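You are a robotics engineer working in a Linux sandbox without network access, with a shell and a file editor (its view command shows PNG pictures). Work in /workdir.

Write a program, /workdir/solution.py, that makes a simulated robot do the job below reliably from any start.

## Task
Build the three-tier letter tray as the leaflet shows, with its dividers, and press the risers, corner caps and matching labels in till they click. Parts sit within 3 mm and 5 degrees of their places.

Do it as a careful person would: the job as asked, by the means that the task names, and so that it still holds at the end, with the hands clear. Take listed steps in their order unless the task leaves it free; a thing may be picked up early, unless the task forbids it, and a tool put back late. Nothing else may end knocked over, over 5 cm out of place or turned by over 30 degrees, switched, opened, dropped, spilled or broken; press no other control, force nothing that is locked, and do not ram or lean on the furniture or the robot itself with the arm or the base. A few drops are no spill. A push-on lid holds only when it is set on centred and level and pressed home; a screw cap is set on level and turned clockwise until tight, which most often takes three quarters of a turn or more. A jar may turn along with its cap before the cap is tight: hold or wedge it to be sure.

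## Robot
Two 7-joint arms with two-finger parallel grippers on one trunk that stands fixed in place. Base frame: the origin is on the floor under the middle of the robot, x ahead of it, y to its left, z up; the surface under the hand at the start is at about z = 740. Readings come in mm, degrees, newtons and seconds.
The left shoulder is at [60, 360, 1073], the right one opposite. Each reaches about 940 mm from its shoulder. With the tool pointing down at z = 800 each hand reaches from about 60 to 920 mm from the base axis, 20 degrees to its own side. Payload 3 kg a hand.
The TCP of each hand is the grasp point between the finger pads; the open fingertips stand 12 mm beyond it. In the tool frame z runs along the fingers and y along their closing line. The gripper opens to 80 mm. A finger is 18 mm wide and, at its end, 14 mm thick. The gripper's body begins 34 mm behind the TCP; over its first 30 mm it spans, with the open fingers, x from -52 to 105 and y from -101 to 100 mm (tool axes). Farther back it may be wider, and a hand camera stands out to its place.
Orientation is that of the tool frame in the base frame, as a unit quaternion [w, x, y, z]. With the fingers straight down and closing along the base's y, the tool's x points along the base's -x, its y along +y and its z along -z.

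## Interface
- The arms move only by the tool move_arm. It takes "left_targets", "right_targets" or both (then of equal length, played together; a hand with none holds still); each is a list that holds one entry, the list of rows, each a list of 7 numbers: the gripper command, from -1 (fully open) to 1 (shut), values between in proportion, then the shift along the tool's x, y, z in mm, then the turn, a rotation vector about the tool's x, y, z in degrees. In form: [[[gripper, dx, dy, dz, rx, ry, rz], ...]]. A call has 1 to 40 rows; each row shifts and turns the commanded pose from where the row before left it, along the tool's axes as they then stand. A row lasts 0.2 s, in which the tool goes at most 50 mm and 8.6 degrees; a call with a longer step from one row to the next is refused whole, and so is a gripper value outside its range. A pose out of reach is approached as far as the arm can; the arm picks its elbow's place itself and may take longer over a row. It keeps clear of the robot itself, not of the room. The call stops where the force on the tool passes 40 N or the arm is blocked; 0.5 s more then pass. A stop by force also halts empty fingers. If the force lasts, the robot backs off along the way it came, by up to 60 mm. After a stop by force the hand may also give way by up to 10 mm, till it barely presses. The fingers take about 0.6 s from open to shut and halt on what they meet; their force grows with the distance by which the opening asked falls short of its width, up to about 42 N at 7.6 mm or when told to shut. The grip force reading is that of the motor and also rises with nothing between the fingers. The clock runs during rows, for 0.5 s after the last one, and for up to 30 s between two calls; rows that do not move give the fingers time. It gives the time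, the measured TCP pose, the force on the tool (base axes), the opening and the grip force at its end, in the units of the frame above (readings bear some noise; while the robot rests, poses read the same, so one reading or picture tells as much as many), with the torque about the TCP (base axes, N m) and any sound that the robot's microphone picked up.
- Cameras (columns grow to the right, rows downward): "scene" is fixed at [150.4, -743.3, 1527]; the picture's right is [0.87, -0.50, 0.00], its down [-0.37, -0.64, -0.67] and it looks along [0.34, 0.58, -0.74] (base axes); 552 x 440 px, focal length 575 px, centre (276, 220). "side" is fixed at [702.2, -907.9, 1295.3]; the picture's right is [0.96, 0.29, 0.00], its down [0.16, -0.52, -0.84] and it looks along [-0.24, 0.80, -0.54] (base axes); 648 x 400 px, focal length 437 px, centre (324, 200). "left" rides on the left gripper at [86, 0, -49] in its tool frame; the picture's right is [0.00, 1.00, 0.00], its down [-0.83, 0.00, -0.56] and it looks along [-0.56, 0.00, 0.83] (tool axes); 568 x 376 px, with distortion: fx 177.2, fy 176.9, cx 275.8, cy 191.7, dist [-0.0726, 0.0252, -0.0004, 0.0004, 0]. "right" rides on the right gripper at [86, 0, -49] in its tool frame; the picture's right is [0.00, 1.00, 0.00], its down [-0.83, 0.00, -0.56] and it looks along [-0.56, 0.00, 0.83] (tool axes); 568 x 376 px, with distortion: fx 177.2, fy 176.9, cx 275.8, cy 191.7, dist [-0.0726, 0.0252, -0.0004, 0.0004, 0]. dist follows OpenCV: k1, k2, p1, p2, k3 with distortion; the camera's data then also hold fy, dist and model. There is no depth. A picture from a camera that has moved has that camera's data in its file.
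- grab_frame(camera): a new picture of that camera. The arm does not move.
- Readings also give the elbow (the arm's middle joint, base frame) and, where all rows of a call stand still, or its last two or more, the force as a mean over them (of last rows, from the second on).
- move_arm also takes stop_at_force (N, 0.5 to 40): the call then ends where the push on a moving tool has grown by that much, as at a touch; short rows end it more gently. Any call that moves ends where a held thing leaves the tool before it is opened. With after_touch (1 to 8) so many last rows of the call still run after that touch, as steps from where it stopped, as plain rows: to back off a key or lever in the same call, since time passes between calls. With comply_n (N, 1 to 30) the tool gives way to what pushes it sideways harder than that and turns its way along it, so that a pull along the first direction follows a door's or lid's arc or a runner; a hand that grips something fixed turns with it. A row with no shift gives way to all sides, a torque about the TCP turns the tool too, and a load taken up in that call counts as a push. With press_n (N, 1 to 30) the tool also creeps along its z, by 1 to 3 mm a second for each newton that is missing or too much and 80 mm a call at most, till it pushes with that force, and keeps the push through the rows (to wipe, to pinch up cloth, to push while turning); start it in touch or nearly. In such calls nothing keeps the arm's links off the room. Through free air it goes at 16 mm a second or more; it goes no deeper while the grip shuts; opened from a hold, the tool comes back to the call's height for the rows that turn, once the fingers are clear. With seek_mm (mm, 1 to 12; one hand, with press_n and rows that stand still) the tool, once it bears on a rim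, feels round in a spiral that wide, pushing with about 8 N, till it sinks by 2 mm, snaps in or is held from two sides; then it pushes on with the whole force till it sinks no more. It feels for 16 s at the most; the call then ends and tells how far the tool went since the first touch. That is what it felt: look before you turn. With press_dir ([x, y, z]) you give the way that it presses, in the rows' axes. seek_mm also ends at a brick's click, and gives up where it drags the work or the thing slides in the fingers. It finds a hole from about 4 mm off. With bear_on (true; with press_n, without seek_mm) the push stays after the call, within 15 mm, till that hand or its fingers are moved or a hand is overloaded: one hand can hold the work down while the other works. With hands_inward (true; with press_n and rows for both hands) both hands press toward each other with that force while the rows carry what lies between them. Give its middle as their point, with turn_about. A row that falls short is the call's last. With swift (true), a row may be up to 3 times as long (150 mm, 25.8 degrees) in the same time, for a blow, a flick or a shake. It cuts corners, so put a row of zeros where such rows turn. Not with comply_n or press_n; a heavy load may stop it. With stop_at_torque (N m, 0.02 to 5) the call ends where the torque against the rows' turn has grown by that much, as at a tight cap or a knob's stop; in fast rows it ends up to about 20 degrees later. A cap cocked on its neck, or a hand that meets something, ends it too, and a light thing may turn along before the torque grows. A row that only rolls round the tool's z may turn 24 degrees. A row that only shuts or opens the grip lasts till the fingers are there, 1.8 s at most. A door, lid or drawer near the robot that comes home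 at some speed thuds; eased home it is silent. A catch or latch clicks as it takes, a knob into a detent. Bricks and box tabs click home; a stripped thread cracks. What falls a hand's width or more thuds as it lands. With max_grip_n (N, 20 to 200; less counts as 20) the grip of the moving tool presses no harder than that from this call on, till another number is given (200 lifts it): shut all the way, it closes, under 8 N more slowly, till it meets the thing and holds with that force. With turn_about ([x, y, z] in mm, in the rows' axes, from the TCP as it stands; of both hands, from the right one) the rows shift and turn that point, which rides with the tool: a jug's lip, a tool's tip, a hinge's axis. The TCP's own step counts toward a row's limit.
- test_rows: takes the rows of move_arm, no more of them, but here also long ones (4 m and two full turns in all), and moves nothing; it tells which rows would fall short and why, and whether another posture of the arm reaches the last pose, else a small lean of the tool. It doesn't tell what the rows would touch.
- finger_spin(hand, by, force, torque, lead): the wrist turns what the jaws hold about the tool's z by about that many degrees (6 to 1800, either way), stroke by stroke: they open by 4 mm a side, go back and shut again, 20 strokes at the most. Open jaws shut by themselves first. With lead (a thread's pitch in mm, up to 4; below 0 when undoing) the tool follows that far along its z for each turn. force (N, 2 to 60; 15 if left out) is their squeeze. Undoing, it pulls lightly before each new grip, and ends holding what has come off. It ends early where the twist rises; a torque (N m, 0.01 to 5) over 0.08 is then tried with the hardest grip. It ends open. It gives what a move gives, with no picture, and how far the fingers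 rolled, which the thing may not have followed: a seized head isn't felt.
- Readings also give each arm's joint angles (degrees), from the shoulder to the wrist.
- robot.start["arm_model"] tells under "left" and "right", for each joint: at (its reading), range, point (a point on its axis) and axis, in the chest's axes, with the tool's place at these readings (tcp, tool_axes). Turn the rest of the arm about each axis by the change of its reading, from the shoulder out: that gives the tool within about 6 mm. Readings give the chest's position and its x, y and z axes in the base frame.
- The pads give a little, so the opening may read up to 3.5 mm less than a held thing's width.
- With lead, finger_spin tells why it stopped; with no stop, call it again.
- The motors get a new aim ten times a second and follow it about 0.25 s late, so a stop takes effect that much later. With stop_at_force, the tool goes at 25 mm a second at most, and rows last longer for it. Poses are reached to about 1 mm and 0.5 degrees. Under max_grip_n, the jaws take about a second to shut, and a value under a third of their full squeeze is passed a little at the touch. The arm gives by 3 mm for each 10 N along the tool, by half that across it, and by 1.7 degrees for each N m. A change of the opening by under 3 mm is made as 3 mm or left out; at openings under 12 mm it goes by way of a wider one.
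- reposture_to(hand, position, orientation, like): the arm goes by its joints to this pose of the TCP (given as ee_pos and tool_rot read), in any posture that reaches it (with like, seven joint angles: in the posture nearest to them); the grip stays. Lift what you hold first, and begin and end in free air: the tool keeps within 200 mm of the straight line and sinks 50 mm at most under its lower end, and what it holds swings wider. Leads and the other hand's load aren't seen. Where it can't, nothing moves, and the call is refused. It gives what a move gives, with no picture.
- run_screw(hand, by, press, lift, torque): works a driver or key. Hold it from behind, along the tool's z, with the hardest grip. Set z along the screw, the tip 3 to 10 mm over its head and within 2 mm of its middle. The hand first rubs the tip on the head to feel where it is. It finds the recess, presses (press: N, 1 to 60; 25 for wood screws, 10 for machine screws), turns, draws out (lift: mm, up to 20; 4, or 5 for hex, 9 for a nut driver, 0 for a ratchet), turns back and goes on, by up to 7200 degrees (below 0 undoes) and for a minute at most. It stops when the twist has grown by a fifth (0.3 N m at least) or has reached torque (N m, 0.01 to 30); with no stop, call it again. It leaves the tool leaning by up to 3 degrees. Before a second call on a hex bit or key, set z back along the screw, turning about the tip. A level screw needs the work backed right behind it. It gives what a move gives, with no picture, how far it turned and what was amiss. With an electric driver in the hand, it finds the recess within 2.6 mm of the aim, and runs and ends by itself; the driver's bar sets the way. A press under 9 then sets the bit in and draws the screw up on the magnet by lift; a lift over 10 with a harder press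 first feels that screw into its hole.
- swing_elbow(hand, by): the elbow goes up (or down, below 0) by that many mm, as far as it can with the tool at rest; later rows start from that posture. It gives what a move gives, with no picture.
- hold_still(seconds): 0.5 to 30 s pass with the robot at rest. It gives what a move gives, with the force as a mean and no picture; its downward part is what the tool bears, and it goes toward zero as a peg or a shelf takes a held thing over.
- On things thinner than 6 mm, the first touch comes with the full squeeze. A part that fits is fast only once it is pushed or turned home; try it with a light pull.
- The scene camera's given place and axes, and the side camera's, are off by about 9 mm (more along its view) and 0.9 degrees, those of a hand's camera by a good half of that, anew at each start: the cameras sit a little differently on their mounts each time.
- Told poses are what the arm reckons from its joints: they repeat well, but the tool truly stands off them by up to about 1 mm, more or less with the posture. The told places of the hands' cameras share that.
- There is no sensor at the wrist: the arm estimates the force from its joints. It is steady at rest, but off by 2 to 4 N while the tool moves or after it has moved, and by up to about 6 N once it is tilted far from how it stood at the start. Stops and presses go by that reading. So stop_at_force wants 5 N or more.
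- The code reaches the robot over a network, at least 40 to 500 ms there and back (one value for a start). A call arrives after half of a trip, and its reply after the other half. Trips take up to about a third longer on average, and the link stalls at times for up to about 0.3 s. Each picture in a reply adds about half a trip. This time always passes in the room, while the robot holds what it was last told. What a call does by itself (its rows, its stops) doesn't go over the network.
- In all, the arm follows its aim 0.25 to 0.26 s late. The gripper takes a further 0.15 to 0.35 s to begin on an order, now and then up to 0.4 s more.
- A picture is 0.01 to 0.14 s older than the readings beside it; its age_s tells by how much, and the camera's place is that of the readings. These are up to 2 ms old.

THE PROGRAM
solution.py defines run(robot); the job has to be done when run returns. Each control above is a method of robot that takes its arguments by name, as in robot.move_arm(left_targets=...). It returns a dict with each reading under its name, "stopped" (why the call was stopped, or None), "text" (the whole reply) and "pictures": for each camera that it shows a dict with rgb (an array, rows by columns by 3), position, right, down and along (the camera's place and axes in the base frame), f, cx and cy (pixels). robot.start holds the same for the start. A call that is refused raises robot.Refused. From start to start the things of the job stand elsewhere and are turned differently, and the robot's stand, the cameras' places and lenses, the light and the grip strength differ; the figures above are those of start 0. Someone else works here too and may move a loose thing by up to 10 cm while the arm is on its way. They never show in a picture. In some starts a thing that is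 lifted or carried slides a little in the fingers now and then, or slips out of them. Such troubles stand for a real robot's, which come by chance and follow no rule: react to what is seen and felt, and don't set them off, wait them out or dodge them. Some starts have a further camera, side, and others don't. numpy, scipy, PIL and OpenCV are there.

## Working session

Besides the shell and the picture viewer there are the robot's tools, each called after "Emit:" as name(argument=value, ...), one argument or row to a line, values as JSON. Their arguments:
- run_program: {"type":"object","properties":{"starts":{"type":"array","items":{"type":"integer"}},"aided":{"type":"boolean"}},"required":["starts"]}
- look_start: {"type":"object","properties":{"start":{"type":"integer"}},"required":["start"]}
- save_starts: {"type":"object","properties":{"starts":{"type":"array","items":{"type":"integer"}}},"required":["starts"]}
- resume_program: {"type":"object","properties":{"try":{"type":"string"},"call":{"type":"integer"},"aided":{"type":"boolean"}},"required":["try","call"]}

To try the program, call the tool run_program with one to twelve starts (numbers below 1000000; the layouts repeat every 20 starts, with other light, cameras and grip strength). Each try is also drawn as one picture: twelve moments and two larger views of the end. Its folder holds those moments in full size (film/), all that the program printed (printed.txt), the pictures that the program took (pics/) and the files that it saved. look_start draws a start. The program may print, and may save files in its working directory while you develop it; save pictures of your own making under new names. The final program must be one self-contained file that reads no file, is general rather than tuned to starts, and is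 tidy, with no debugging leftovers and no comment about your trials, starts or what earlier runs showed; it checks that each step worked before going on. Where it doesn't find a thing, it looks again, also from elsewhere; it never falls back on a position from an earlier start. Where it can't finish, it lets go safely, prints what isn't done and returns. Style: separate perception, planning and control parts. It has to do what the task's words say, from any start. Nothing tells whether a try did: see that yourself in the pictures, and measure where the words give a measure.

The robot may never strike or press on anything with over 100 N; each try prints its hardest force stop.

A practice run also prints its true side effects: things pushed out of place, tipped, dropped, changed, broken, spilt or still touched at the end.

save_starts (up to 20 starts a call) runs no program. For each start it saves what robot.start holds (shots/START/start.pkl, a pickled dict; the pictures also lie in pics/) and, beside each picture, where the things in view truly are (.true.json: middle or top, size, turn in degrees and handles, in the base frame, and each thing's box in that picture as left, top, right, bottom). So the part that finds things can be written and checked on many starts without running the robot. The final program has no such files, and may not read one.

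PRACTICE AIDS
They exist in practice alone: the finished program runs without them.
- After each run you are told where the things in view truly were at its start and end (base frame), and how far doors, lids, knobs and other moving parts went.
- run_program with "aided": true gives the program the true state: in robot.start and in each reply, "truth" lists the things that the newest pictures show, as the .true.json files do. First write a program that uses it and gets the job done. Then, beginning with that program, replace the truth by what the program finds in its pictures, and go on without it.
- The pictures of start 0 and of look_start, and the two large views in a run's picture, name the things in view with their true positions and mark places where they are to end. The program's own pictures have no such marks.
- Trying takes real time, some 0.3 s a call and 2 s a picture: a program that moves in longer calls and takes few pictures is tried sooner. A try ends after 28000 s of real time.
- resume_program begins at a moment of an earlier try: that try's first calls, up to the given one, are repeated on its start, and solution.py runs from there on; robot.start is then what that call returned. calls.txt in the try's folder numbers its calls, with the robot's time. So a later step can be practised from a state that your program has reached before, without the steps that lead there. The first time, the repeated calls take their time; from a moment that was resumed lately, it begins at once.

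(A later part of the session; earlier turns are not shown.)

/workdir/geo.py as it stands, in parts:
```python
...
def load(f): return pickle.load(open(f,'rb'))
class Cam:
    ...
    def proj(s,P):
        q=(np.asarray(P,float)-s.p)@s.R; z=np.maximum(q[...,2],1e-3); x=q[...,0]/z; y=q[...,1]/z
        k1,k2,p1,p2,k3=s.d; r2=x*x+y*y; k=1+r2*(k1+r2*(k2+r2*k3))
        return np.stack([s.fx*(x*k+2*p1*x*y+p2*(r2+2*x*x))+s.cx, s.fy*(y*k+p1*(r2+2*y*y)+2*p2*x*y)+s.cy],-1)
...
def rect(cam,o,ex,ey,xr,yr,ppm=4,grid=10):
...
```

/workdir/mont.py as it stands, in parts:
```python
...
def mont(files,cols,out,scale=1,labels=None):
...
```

View /workdir/v/a.png

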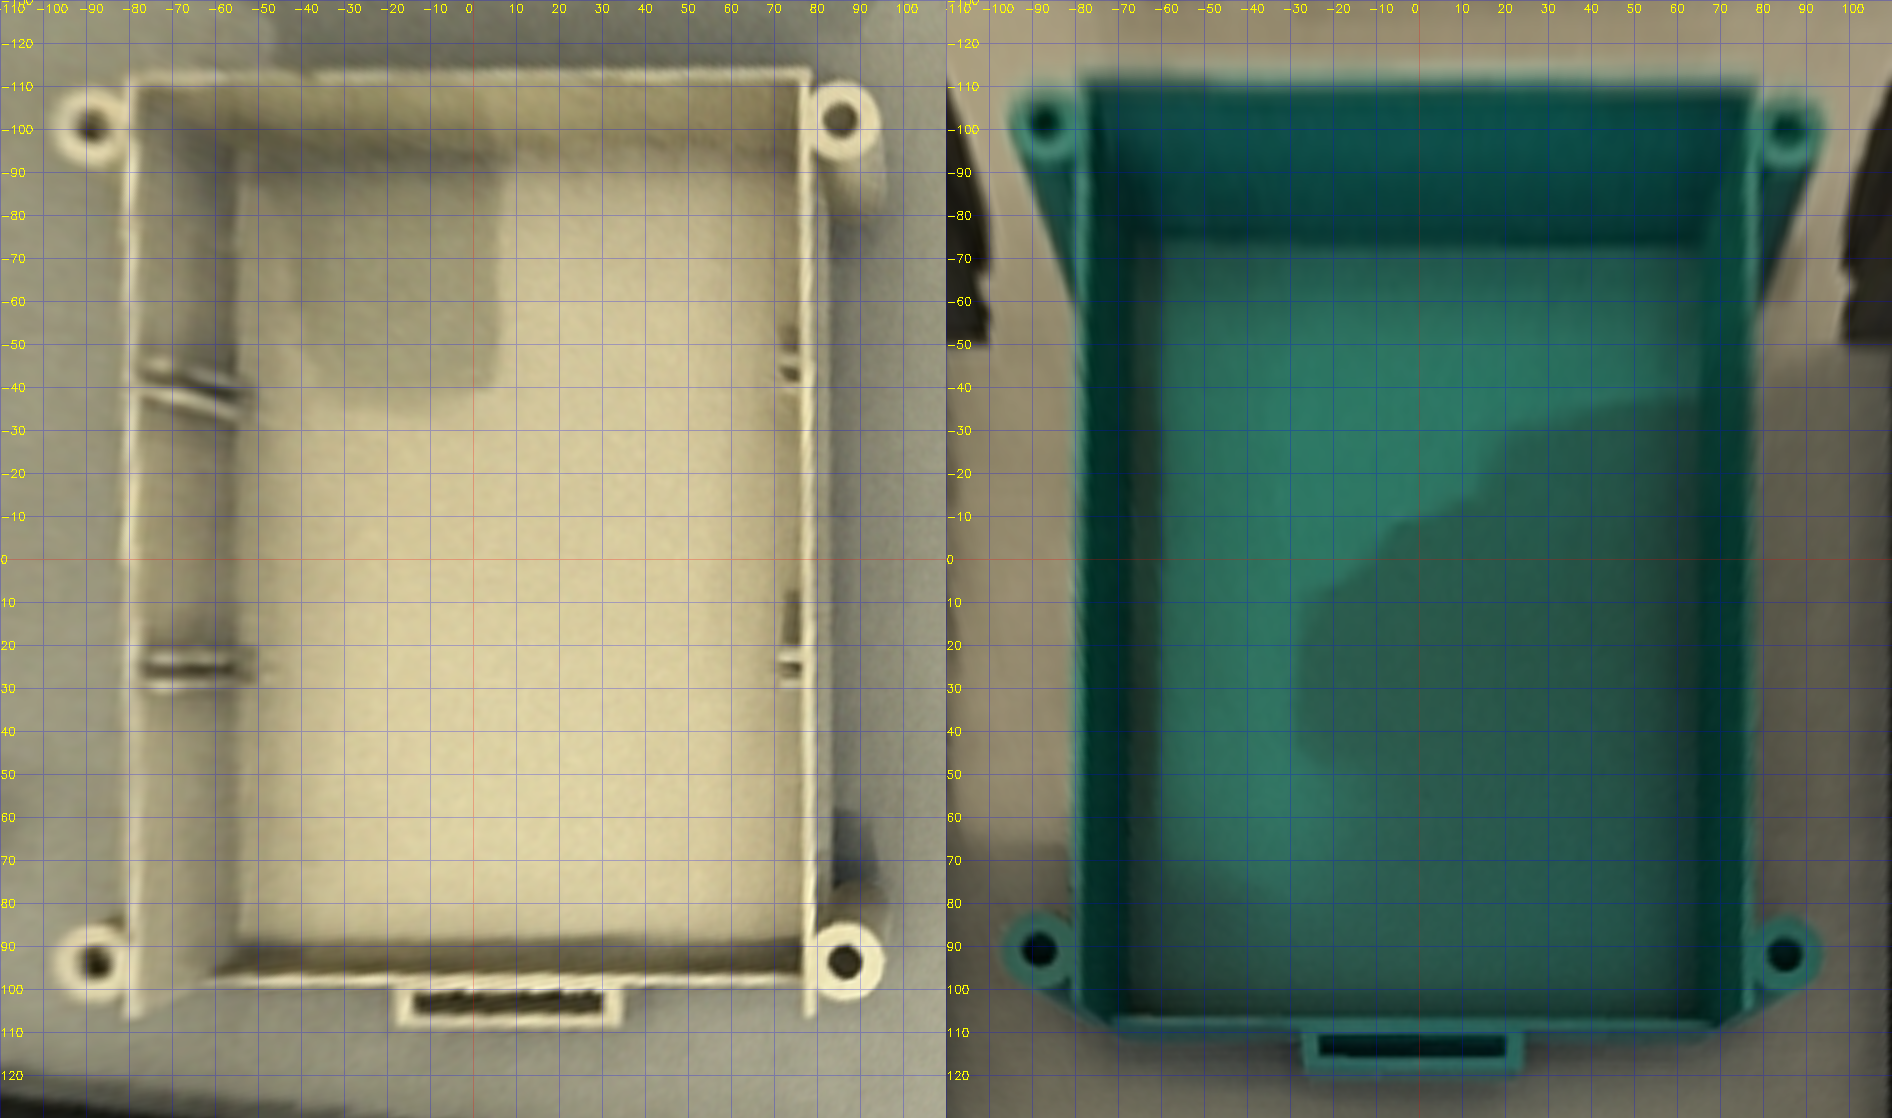

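```bash
cd /workdir; cat > fit0.py <<'E'
# dev: parametric bundle fit of edges, to measure part geometry
from geo import *
from scipy.optimize import least_squares
def seg(a,b,n):
    a=np.array(a,float);b=np.array(b,float);t=(np.arange(n)+.5)/n
    return a+t[:,None]*(b-a), np.tile((b-a)/np.linalg.norm(b-a),(n,1))
def circ(c,r,n,a0=0,a1=360):
    a=np.radians(a0+(np.arange(n)+.5)/n*(a1-a0))
    return np.array(c,float)+r*np.c_[np.cos(a),np.sin(a),0*a], np.c_[-np.sin(a),np.cos(a),0*a]
def silh(c,z0,z1,r0,r1,eye,n):
    d=eye[:2]-np.array(c); L=np.linalg.norm(d); a=np.arctan2(d[1],d[0]); out=[]
    for s in (-1,1):
        b=a+s*np.arccos(min(1,(r0+r1)/2/L)); u=np.array([np.cos(b),np.sin(b)])
        out.append(seg([*(c+r0*u),z0],[*(c+r1*u),z1],n))
    return out
def hit(eye,P,boxes,cyls,m=0.35):
    D=P-eye; h=np.zeros(len(P),bool)
    with np.errstate(all='ignore'):
        for lo,hi in boxes:
            lo=np.array(lo)+m;hi=np.array(hi)-m
            t0=(lo-eye)/D;t1=(hi-eye)/D
            a=np.minimum(t0,t1).max(1);b=np.maximum(t0,t1).min(1)
            h|=(a<b)&(a<1)&(b>0)
        for (x,y,z0,z1,r) in cyls:
            e=eye[:2]-[x,y];A=(D[:,:2]**2).sum(1);B=D[:,:2]@e;C=e@e-(r-m)**2
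            q=np.sqrt(B*B-A*C);t0=(z0+m-eye[2])/D[:,2];t1=(z1-m-eye[2])/D[:,2]
            a=np.maximum((-B-q)/A,np.minimum(t0,t1));b=np.minimum((-B+q)/A,np.maximum(t0,t1))
            h|=(a<b)&(a<1)&(b>0)
    return h
def find(img,uv,n,rng,sig):
    s=np.arange(-rng-1.5,rng+1.51,0.5); t=np.c_[-n[:,1],n[:,0]]; prof=0
    for o in (-1,0,1):
        q=(uv[:,None]+s[None,:,None]*n[:,None]+o*t[:,None]).astype(np.float32)
        prof=prof+cv2.remap(img,q[...,0],q[...,1],cv2.INTER_CUBIC)/3
    g=np.linalg.norm(prof[:,2:]-prof[:,:-2],axis=2); s=s[1:-1]
    pk=(g[:,1:-1]>=g[:,2:])&(g[:,1:-1]>g[:,:-2])
    sc=np.where(pk,np.sqrt(g[:,1:-1])*np.exp(-s[1:-1]**2/2/sig**2),0)
    k=sc.argmax(1)+1;i=np.arange(len(k));a,b,c=g[i,k-1],g[i,k],g[i,k+1]
    d=s[k]+0.25*(a-c)/np.minimum(a-2*b+c,-1e-6)
    return d,np.where(sc.max(1)>0,b,0)
MOUNT=np.eye(4);_a=np.arcsin(0.5625)
MOUNT[:3,:3]=np.array([[0,1,0],[-np.cos(_a),0,-np.sin(_a)],[-np.sin(_a),0,np.cos(_a)]]).T;MOUNT[:3,3]=[86,0,-48.3]
def T6(v):
    T=np.eye(4);T[:3,:3]=Rot.from_rotvec(v[3:6],degrees=True).as_matrix();T[:3,3]=v[:3];return T
def told(pic):
    c=Cam(pic);T=np.eye(4);T[:3,:3]=c.R;T[:3,3]=c.p;return T
def handsolids(o):
    h=o/2;B=[([-26,-101,-100],[26,101,-33])]
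    for s in (-1,1):
        for y0,y1,z0,z1,x in ((-.5,15.5,-7,13,10),(5,21,-14,-5,11),(10,26,-23,-13,12),(10,28,-36,-21,13)):
            ys=sorted([s*(h+y0),s*(h+y1)]);B.append(([-x,ys[0],z0],[x,ys[1],z1]))
    return B
def apply(T,P): return P@T[:3,:3].T+T[:3,3]
class Bundle:
    """params: dict name->(value,sigma). items: list of (view, posefn(P)->T or None for tool frame, shapefn(P,eye)->(edges,boxes,cyls))"""
    def __init__(s): s.P={};s.S={};s.P0={};s.items=[]
    def par(s,n,v,sig):
        if n in s.P: return
        s.P[n]=np.atleast_1d(np.array(v,float));s.P0[n]=s.P[n].copy();s.S[n]=np.ones_like(s.P[n])*sig
    def view(s,f,hand,rng=0.5):
        d=load(f);v=dict(d,name=f,hand=hand,T=told(d['pic']),img=d['pic']['rgb'].astype(np.float32),cam=Cam(d['pic']))
        s.par('m'+hand,np.zeros(6),[4,4,4,1,1,1]);s.par('v'+f,np.zeros(6),[rng]*3+[.08]*3);s.par('pp',[0,0],0.5);return v
    def camT(s,P,v,tool):
        return (MOUNT if tool else v['T']@T6(P['v'+v['name']]))@T6(P['m'+v['hand']])
    def samples(s,P,it,full=False):
        v,pose,shape=it;C=s.camT(P,v,pose is None)
        if pose is not None: C=np.linalg.inv(pose(P))@C
        edges,boxes,cyls=shape(P,C[:3,3],v)
        X=np.vstack([e[0] for e in edges]);c=v['cam'];c.R=C[:3,:3];c.p=C[:3,3];uv=c.proj(X)+P['pp']
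        if not full: return uv
        Tn=np.vstack([e[1] for e in edges]);t=c.proj(X+.1*Tn)+P['pp']-uv;t/=np.linalg.norm(t,axis=1)[:,None]+1e-12
        q=(X-c.p)@c.R;ok=(q[:,2]>5)&(np.hypot(q[:,0],q[:,1])<2.1*q[:,2])&(uv[:,0]>3)&(uv[:,0]<564)&(uv[:,1]>3)&(uv[:,1]<372)&~hit(c.p,X,boxes,cyls)
        if pose is not None:
            M=MOUNT@T6(P['m'+v['hand']]);ok&=~hit(M[:3,3],apply(M,q),handsolids(v['open']),[],0)
        return uv,np.c_[t[:,1],-t[:,0]],ok
    def solve(s,rngs=(4,3,2,1.5,1.5,1.5)):
        names=list(s.P);idx={};k=0
        for n in names: idx[n]=np.arange(k,k+len(s.P[n]));k+=len(s.P[n])
        sig=np.concatenate([s.S[n] for n in names]);x0=np.concatenate([s.P0[n] for n in names])
        class Rec(dict):
            def __getitem__(r,k): r.used.add(k);return dict.__getitem__(r,k)
        for rng in rngs:
            x=np.concatenate([s.P[n] for n in names]);Js=[];ds=[];ws=[];s.last=[]
            for it in s.items:
                R=Rec(s.P);R.used=set();uv,n,ok=s.samples(R,it,True)
                if ok.sum()==0: s.last.append((uv[ok],n[ok],np.zeros(0),np.zeros(0)));continue
                d,g=find(it[0]['img'],uv[ok],n[ok],rng,rng*.7);J=np.zeros((ok.sum(),k))
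                for nm in R.used:
                    for j in range(len(s.P[nm])):
                        Q=dict(s.P);Q[nm]=Q[nm].copy();Q[nm][j]+=.01
                        J[:,idx[nm][j]]=((s.samples(Q,it)-uv)*n).sum(1)[ok]/.01
                Js.append(J);ds.append(d);ws.append(g*g/(g*g+20**2));s.last.append((uv[ok],n[ok],d,g))
            J=np.vstack(Js);d=np.concatenate(ds);w=np.concatenate(ws);dx=np.zeros(k)
            for _ in range(6):
                r=d-J@dx;W=w/(1+(r/(rng*.3))**2)**1/.5**2
                H=J.T@(J*W[:,None])+np.diag(1/sig**2);dx=np.linalg.solve(H,J.T@(W*d)+(x0-x)/sig**2)
            for n in names: s.P[n]=s.P[n]+dx[idx[n]]
            print('rng',rng,'n',len(d),'med',np.median(abs(r[w>.5])).round(3))
        s.sd={n:np.sqrt(np.diag(np.linalg.inv(H)))[idx[n]] for n in names}
    def draw(s,v,sc=3,crop=None):
        im=cv2.resize(np.ascontiguousarray(v['pic']['rgb'][:,:,::-1]),None,fx=sc,fy=sc,interpolation=cv2.INTER_CUBIC);pts=[]
        for it in s.items:
            if it[0] is v:
                uv,n,ok=s.samples(s.P,it,True);pts.append(uv[ok])
                for p in uv[ok]: cv2.circle(im,tuple(np.round(((p+.5)*sc-.5)*16).astype(int)),14,(255,0,255),-1,cv2.LINE_AA,4)
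        if crop=='auto':
            p=np.vstack(pts);lo=np.maximum(p.min(0)-8,0);hi=p.max(0)+8;crop=(*lo.astype(int),*hi.astype(int))
        if crop: im=im[crop[1]*sc:crop[3]*sc,crop[0]*sc:crop[2]*sc]
        return im
def pads(P,eye,v):
    x,z0,z1,t,g=P['pad'];h=v['open']/2;E=[];B=[]
    for s in (-1,1):
        a,b=s*(h+g+.8),s*(h+t)
        E+=[seg([x,a,z1],[x,b-s*.6,z1],8),seg([-x,a,z0],[-x,b-s*.6,z0],8),seg([x,b,z0+1],[x,b,z1-1],12),seg([x-1,b,z0],[-x+1,b,z0],10)]
    return E,B,[]
def trayshape(kind):
    def f(P,eye,v):
        bx,by,br,hr=P['boss'];W,Lh,t,tb,tf=P['wall'];hf,hp=P['hf'];px,py,ix,iy0,iy1=P['pock'];H=0;Z=-30;fl=P['floor'][0]
        E=[];B=[([-W,-Lh,Z],[W,Lh,fl]),([-W,Lh-tb,Z],[W,Lh,H]),([-W,-Lh,Z],[W,-Lh+tf,hf]),([-px,-py,Z],[px,-Lh,hp])];C=[]
        for s in (-1,1):
            B.append(([min(s*W,s*(W-t)),-Lh,Z],[max(s*W,s*(W-t)),Lh,H]))
            E+=[seg([s*W,-88,H],[s*W,88,H],40),seg([s*(W-t),-Lh+1,H],[s*(W-t),Lh-4,H],50),seg([s*(W-t),-Lh+4,fl],[s*(W-t),Lh-4,fl],12)]
            E+=[seg([s*px,-py+1,hp],[s*px,-Lh-1,hp],6),seg([s*ix,-iy1+1,hp],[s*ix,-iy0-1,hp],4),seg([s*(px+2),-Lh,hf],[s*(W-4),-Lh,hf],12),seg([s*W,-Lh,H-1],[s*W,-Lh,Z+2],8)]
            for q in (-1,1):
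                c=np.array([s*bx,q*by]);a=0 if s>0 else 180
                E+=[circ([*c,H],hr,24),circ([*c,H],br,30,a-135,a+135)]+silh(c,Z+3,H-1,br,br,eye,8);C.append((*c,Z,H,br))
                if kind=='cream':
                    ry,ri,ro,rx,rz=P['rib']
                    for u in (-1,1):
                        y0,y1=sorted([q*ry+u*ri,q*ry+u*ro]);B.append(([min(s*rx,s*W),y0,Z],[max(s*rx,s*W),y1,rz]))
                        for y in (y0,y1): E+=[seg([s*rx,y,rz-1],[s*rx,y,fl+2],8),seg([s*(rx+.5),y,rz],[s*(W-t-.5),y,rz],3)]
                        E+=[seg([s*rx,y0+.3,rz],[s*rx,y1-.3,rz],2)]
        E+=[seg([-W+1,Lh,H],[W-1,Lh,H],36),seg([-W+4,Lh-tb,H],[W-4,Lh-tb,H],36),seg([-W+4,-Lh+tf,hf],[W-4,-Lh+tf,hf],36),seg([-W+4,Lh-tb,fl],[W-4,Lh-tb,fl],12)]
        E+=[seg([-px+1,-py,hp],[px-1,-py,hp],24),seg([-ix+1,-iy1,hp],[ix-1,-iy1,hp],24),seg([-ix+1,-iy0,hp],[ix-1,-iy0,hp],24)]
        return E,B,C
    return f
def flat(name):
    def f(P):
        x,y,z,a=P[name];return T6([x,y,z,0,0,a])
    return f
def traypar(b):
    b.par('boss',[88,98,9,4.1],1);b.par('wall',[80,110,2.2,2.2,2.2],1);b.par('hf',[-16,-16],2);b.par('pock',[28,122,24.5,112.5,119],1);b.par('floor',[-28],1);b.par('rib',[35,2,4,73,-4],1)
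    b.par('pad',[8.75,-5.3,12,8.3,0],[.05,1,.05,1,.01])
def body(c,yaw): a=np.radians(yaw);return [c[0]-6*np.sin(a),c[1]+6*np.cos(a)]
E
cat > t2.py <<'E'
from fit0 import *; from mont import mont
b=Bundle();traypar(b)
b.par('teal',[546,-30,772,-90],[2,2,.5,.5]);b.par('cream',[*body((451,-414),-173),770,-173],[2,2,.5,.5]);b.par('orange',[*body((617,400),33),770,33],[2,2,.5,.5])
r='runs/003_start0/';V={}
for n in 'a1 a2 a3 a4 a5 a6 a7 a8 a9 b0 b1 b2 b3'.split():
    V[n]=v=b.view(r+n+'.pkl','L' if n[0]=='a' else 'R');b.items.append((v,None,pads))
    k='cream' if n[0]=='b' else 'orange' if n=='a9' else 'teal'
    if n not in('a5','a6','a7','a8'): b.items.append((v,flat(k),trayshape(k)))
b.solve((6,5,4,3,2,1.5,1.5,1.5,1.5))
for n in b.P: print(n[-12:],b.P[n],b.sd[n] if n[0]!='v' else '')
mont([b.draw(V['b3'],4,(100,160,450,350)),b.draw(V['a3'],4,(120,190,470,360))],1,'v/a.png')
E
python3 t2.py
```

```text
rng 6 n 6699 med 0.485
rng 5 n 6874 med 0.377
rng 4 n 6887 med 0.305
rng 3 n 6739 med 0.283
rng 2 n 6735 med 0.257
rng 1.5 n 6722 med 0.235
rng 1.5 n 6698 med 0.218
rng 1.5 n 6687 med 0.205
rng 1.5 n 6678 med 0.199
boss [86.37 97.    8.71  3.87] [0.19 0.21 0.04 0.03]
wall [ 77.91 107.82   0.02  -0.05   0.09] [0.17 0.24 0.04 0.06 0.06]
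hf [-15.19 -14.96] [0.07 0.06]
pock [ 28.05 117.56  23.68 112.04 117.55] [0.09 0.26 0.09 0.25 0.26]
floor [-28.] [1.]
rib [34.46  1.83  1.84 71.55 -2.97] [0.09 0.05 0.05 0.17 0.1 ]
pad [ 9.01 -1.79 11.93  7.01  0.  ] [0.04 0.09 0.05 0.19 0.01]
teal [545.45 -27.98 770.49 -89.74] [0.38 0.31 0.27 0.08]
cream [ 451.92 -419.75  767.11 -172.88] [0.29 0.27 0.27 0.1 ]
orange [614.61 405.79 768.66  33.89] [0.55 0.58 0.38 0.11]
mL [-1.38 -1.23  2.6  -0.43  0.52 -0.53] [0.17 0.17 0.38 0.05 0.07 0.05]
tart0/a1.pkl [ 0.19 -0.95 -1.88 -0.07 -0.1  -0.01] 
pp [-0.43  0.41] [0.11 0.2 ]
tart0/a2.pkl [ 0.02  0.26 -0.96 -0.11 -0.05 -0.07] 
tart0/a3.pkl [ 0.09  1.13 -1.22 -0.01 -0.08 -0.15] 
tart0/a4.pkl [-0.42  0.44  2.84  0.05  0.25  0.19] 
tart0/a5.pkl [0. 0. 0. 0. 0. 0.] 
tart0/a6.pkl [0. 0. 0. 0. 0. 0.] 
tart0/a7.pkl [0. 0. 0. 0. 0. 0.] 
tart0/a8.pkl [0. 0. 0. 0. 0. 0.] 
tart0/a9.pkl [-0.07  0.75 -1.1  -0.05  0.11  0.11] 
mR [-0.16 -2.18  4.27 -0.32 -0.28  0.06] [0.21 0.17 0.37 0.06 0.09 0.06]
tart0/b0.pkl [-0.33  0.17  0.1   0.    0.08 -0.02] 
tart0/b1.pkl [-0.27  0.21 -0.78 -0.05  0.09 -0.01] 
tart0/b2.pkl [ 0.5   2.11 -1.25  0.29 -0.01 -0.01] 
tart0/b3.pkl [ 0.55  0.32  0.34 -0.38 -0.14  0.01] 
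```

View /workdir/v/a.png

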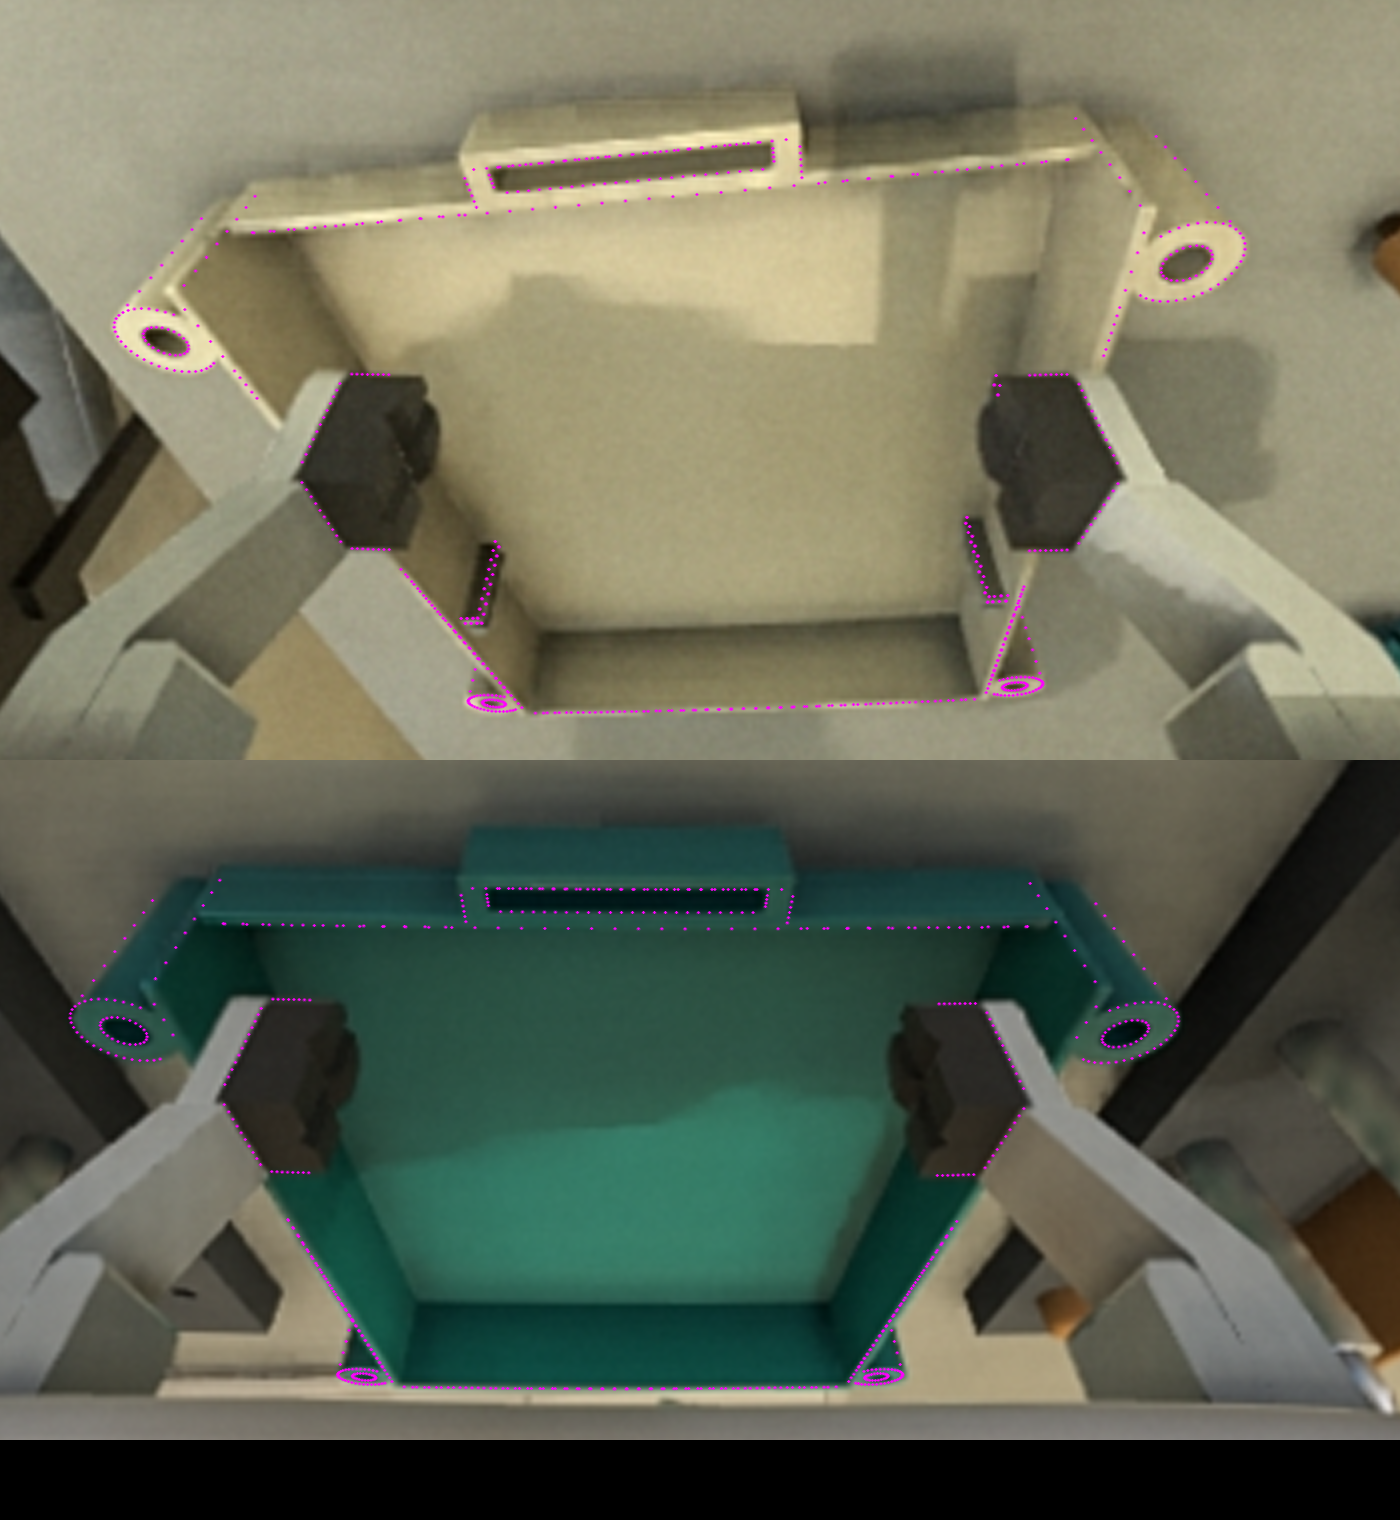

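```bash
cd /workdir; cat >> fit0.py <<'E'
def holeshape(P,eye,v):
    bx,by,br,hr=P['boss'];E=[];C=[];B=[([-80,-110,-30],[80,110,-28]),([-80,108,-30],[80,110,0])]
    for s in (-1,1):
        B.append(([min(s*80,s*78),-110,-30],[max(s*80,s*78),110,0]))
        for q in (-1,1):
            c=np.array([s*bx,q*by]);a=0 if s>0 else 180
            E+=[circ([*c,0],hr,24),circ([*c,0],br,30,a-120,a+120)];C.append((*c,-30,0,br))
    hp=P['hf'][1];px,py,ix,iy0,iy1=P['pock']
    E+=[seg([-ix+1,-iy1,hp],[ix-1,-iy1,hp],24),seg([-ix+1,-iy0,hp],[ix-1,-iy0,hp],24)]+[seg([s*ix,-iy1+1,hp],[s*ix,-iy0-1,hp],6) for s in (-1,1)]
    return E,B,C
E
cat > t2.py <<'E'
from fit0 import *; from mont import mont
b=Bundle();traypar(b)
b.par('teal',[546,-30,772,-90],[2,2,.5,.5]);b.par('cream',[*body((451,-414),-173),770,-173],[2,2,.5,.5]);b.par('orange',[*body((617,400),33),770,33],[2,2,.5,.5])
b.P['pad']=np.array([8.75,-3,12,7.5,0]);b.P0['pad']=b.P['pad'].copy();b.S['pad']=np.array([1,2,1,1,.01])
r='runs/003_start0/';V={}
for n in 'a1 a2 a3 a4 a5 a6 a7 a8 a9 b0 b1 b2 b3'.split():
    V[n]=v=b.view(r+n+'.pkl','L' if n[0]=='a' else 'R');b.items.append((v,None,pads))
    k='cream' if n[0]=='b' else 'orange' if n=='a9' else 'teal'
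    if n not in('a5','a7'): b.items.append((v,flat(k),holeshape))
r='runs/004_start0/'
for o in (60,40,20,8):
    v=b.view(r+'f%d.pkl'%o,'L');b.items.append((v,None,pads))
b.solve((6,5,4,3,2,1.5,1.5,1.5,1.5))
for n in b.P:
    if abs(b.P[n]).max()>0: print(n[-12:],b.P[n],b.sd[n] if n[0]!='v' else '')
pickle.dump(b.P,open('P0.pkl','wb'))
E
python3 t2.py
```

```text
rng 6 n 3755 med 0.273
rng 5 n 3739 med 0.185
rng 4 n 3747 med 0.141
rng 3 n 3755 med 0.126
rng 2 n 3758 med 0.119
rng 1.5 n 3757 med 0.111
rng 1.5 n 3755 med 0.108
rng 1.5 n 3752 med 0.105
rng 1.5 n 3773 med 0.106
boss [88.16 98.26  9.    3.96] [0.11 0.12 0.03 0.02]
wall [ 80.  110.    2.2   2.2   2.2] [1. 1. 1. 1. 1.]
hf [-16.   -16.23] [2.   0.06]
pock [ 28.   122.    24.43 113.01 118.67] [1.   1.   0.06 0.15 0.15]
floor [-28.] [1.]
rib [35.  2.  4. 73. -4.] [1. 1. 1. 1. 1.]
pad [ 9.64 -4.49  9.67  9.19 -0.  ] [0.03 0.35 0.35 0.05 0.01]
teal [544.91 -28.61 771.81 -90.08] [0.28 0.26 0.34 0.06]
cream [ 451.48 -418.29  769.62 -172.83] [0.28 0.27 0.34 0.11]
orange [613.89 405.89 769.87  33.37] [0.53 0.54 0.4  0.1 ]
mL [-0.2  -1.97 -3.83 -0.22 -0.04 -0.28] [0.12 0.23 0.3  0.06 0.05 0.03]
tart0/a1.pkl [-0.04 -0.06 -0.1   0.04 -0.03  0.02] 
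pp [-0.58 -0.36] [0.13 0.24]
tart0/a2.pkl [ 0.13 -0.12 -0.18  0.02  0.01  0.02] 
tart0/a3.pkl [ 0.04 -0.17  0.16  0.01  0.02 -0.01] 
tart0/a4.pkl [ 0.33  0.19 -0.12  0.06  0.02 -0.  ] 
tart0/a6.pkl [ 0.08  0.11  0.23 -0.05  0.   -0.05] 
tart0/a8.pkl [ 0.25  0.4   0.01 -0.07 -0.01 -0.07] 
tart0/a9.pkl [-0.04  0.1  -0.09 -0.06 -0.05 -0.02] 
mR [-0.25 -3.4  -1.84 -0.38 -0.27  0.07] [0.24 0.23 0.3  0.06 0.1  0.07]
tart0/b0.pkl [-0.08  0.39 -0.23  0.03  0.04 -0.02] 
tart0/b1.pkl [-0.05  0.04 -0.07  0.01 -0.   -0.01] 
tart0/b2.pkl [ 0.21  0.22  0.06 -0.02  0.07  0.09] 
tart0/b3.pkl [ 0.04  0.05  0.27 -0.02 -0.09 -0.05] 
```

```bash
cd /workdir; cat > t3.py <<'E'
from fit0 import *; from mont import mont
P=load('P0.pkl');r='runs/003_start0/'
def cam(n):
    f=r+n+'.pkl';d=load(f);c=Cam(d['pic']);T=told(d['pic'])@T6(P['v'+f])@T6(P['mL' if n[0]=='a' else 'mR']);c.R=T[:3,:3];c.p=T[:3,3];c.cx+=P['pp'][0];c.cy+=P['pp'][1];return c
def R(n,obj,z,xr,yr,ppm,g=5):
    T=flat(obj)(P);return rect(cam(n),apply(T,np.array([0,0,z])),T[:3,0],T[:3,1],xr,yr,ppm,g)
if __name__=='__main__':
    a=R('b1','cream',0,(60,100),(-115,-15),9);b=R('b2','cream',0,(60,100),(-50,50),9);c=R('b2','cream',-4,(-95,-55),(0,100),9)
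    d=R('b3','cream',-16,(-10,30),(-135,-85),9);e=R('b1','cream',0,(60,100),(15,115),9)
    mont([a,e,b,c,d],5,'v/a.png')
E
python3 t3.py
```

```text
(no output)
```

View /workdir/v/a.png

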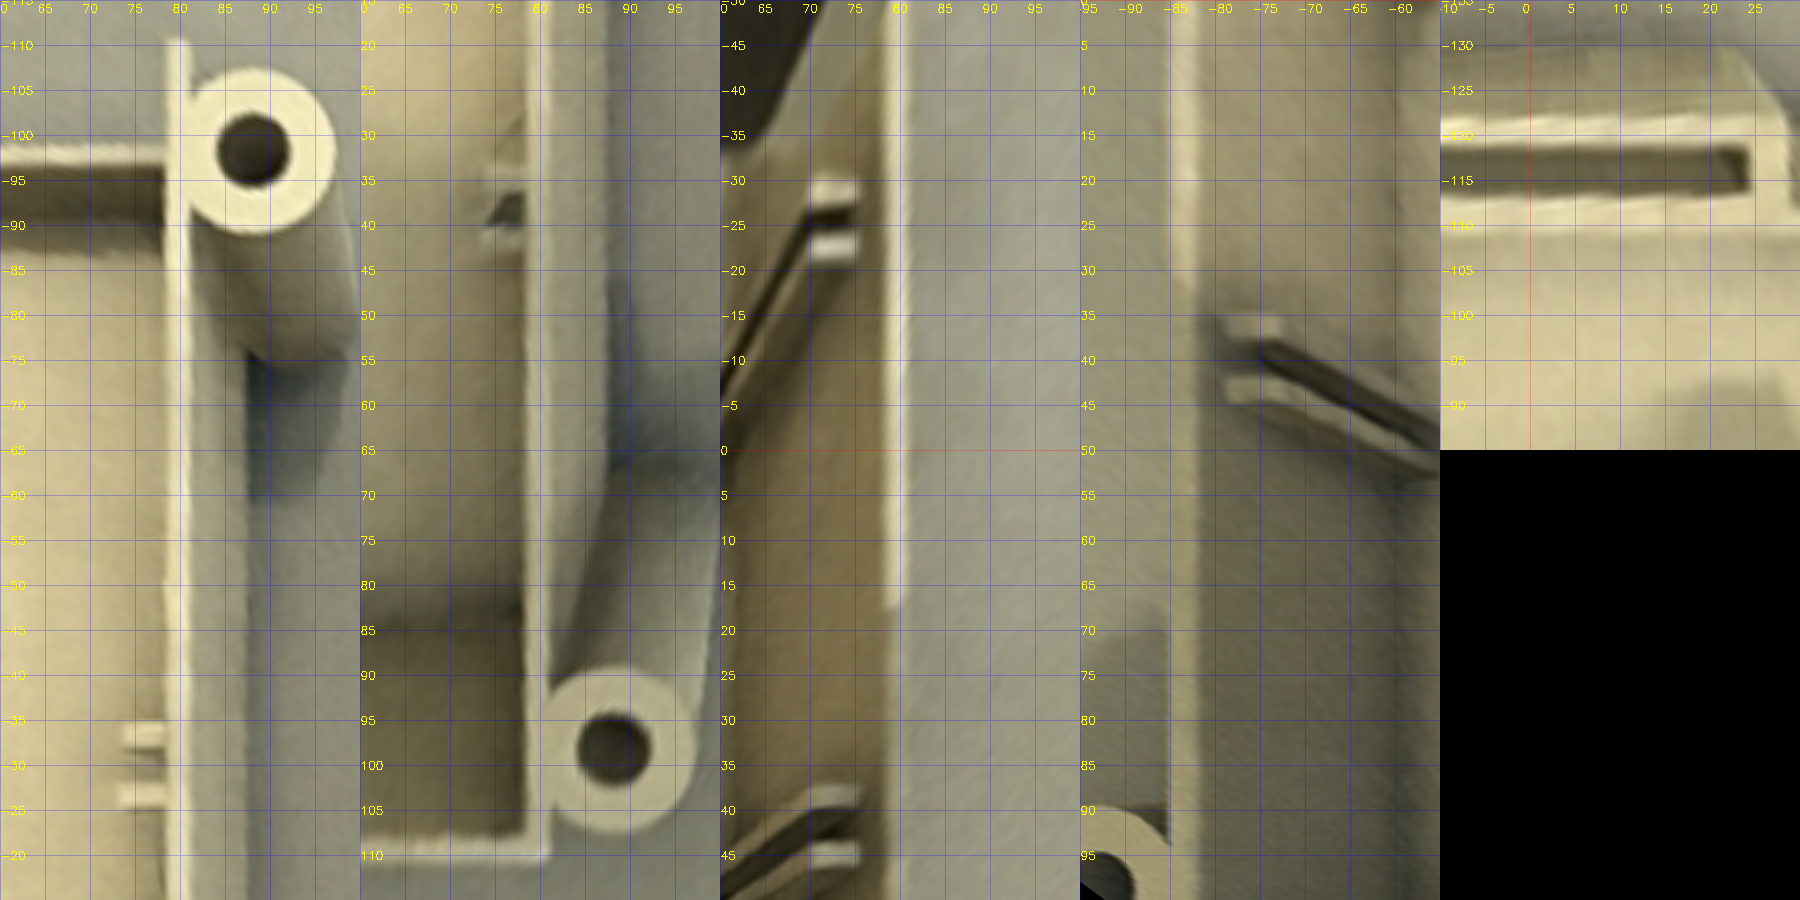

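```bash
cd /workdir; cat > t4.py <<'E'
from t3 import *
o=np.array([-1.1,1.4,0])
a=rect(cam('a6'),o+[425,123,740],[-1,0,0],[0,0,-1],(-20,20),(-75,5),9,5)
b=rect(cam('a8'),o+[525,123,740],[-1,0,0],[0,0,-1],(-20,20),(-75,5),9,5)
c=rect(cam('a8'),o+[625,123,740],[-1,0,0],[0,0,-1],(-20,20),(-75,5),9,5)
d=rect(cam('a4'),o+[372,174.5,740],[-1,0,0],[0,0,-1],(-30,30),(-75,5),9,5)
mont([a,b,c,d],4,'v/a.png')
e=[rect(cam(n),o+[540,150,754],[1,0,0],[0,-1,0],(-220,140),(-60,60),5,10) for n in ('a6','a8')]
mont(e,1,'v/b.png')
E
python3 t4.py
```

```text
(no output)
```

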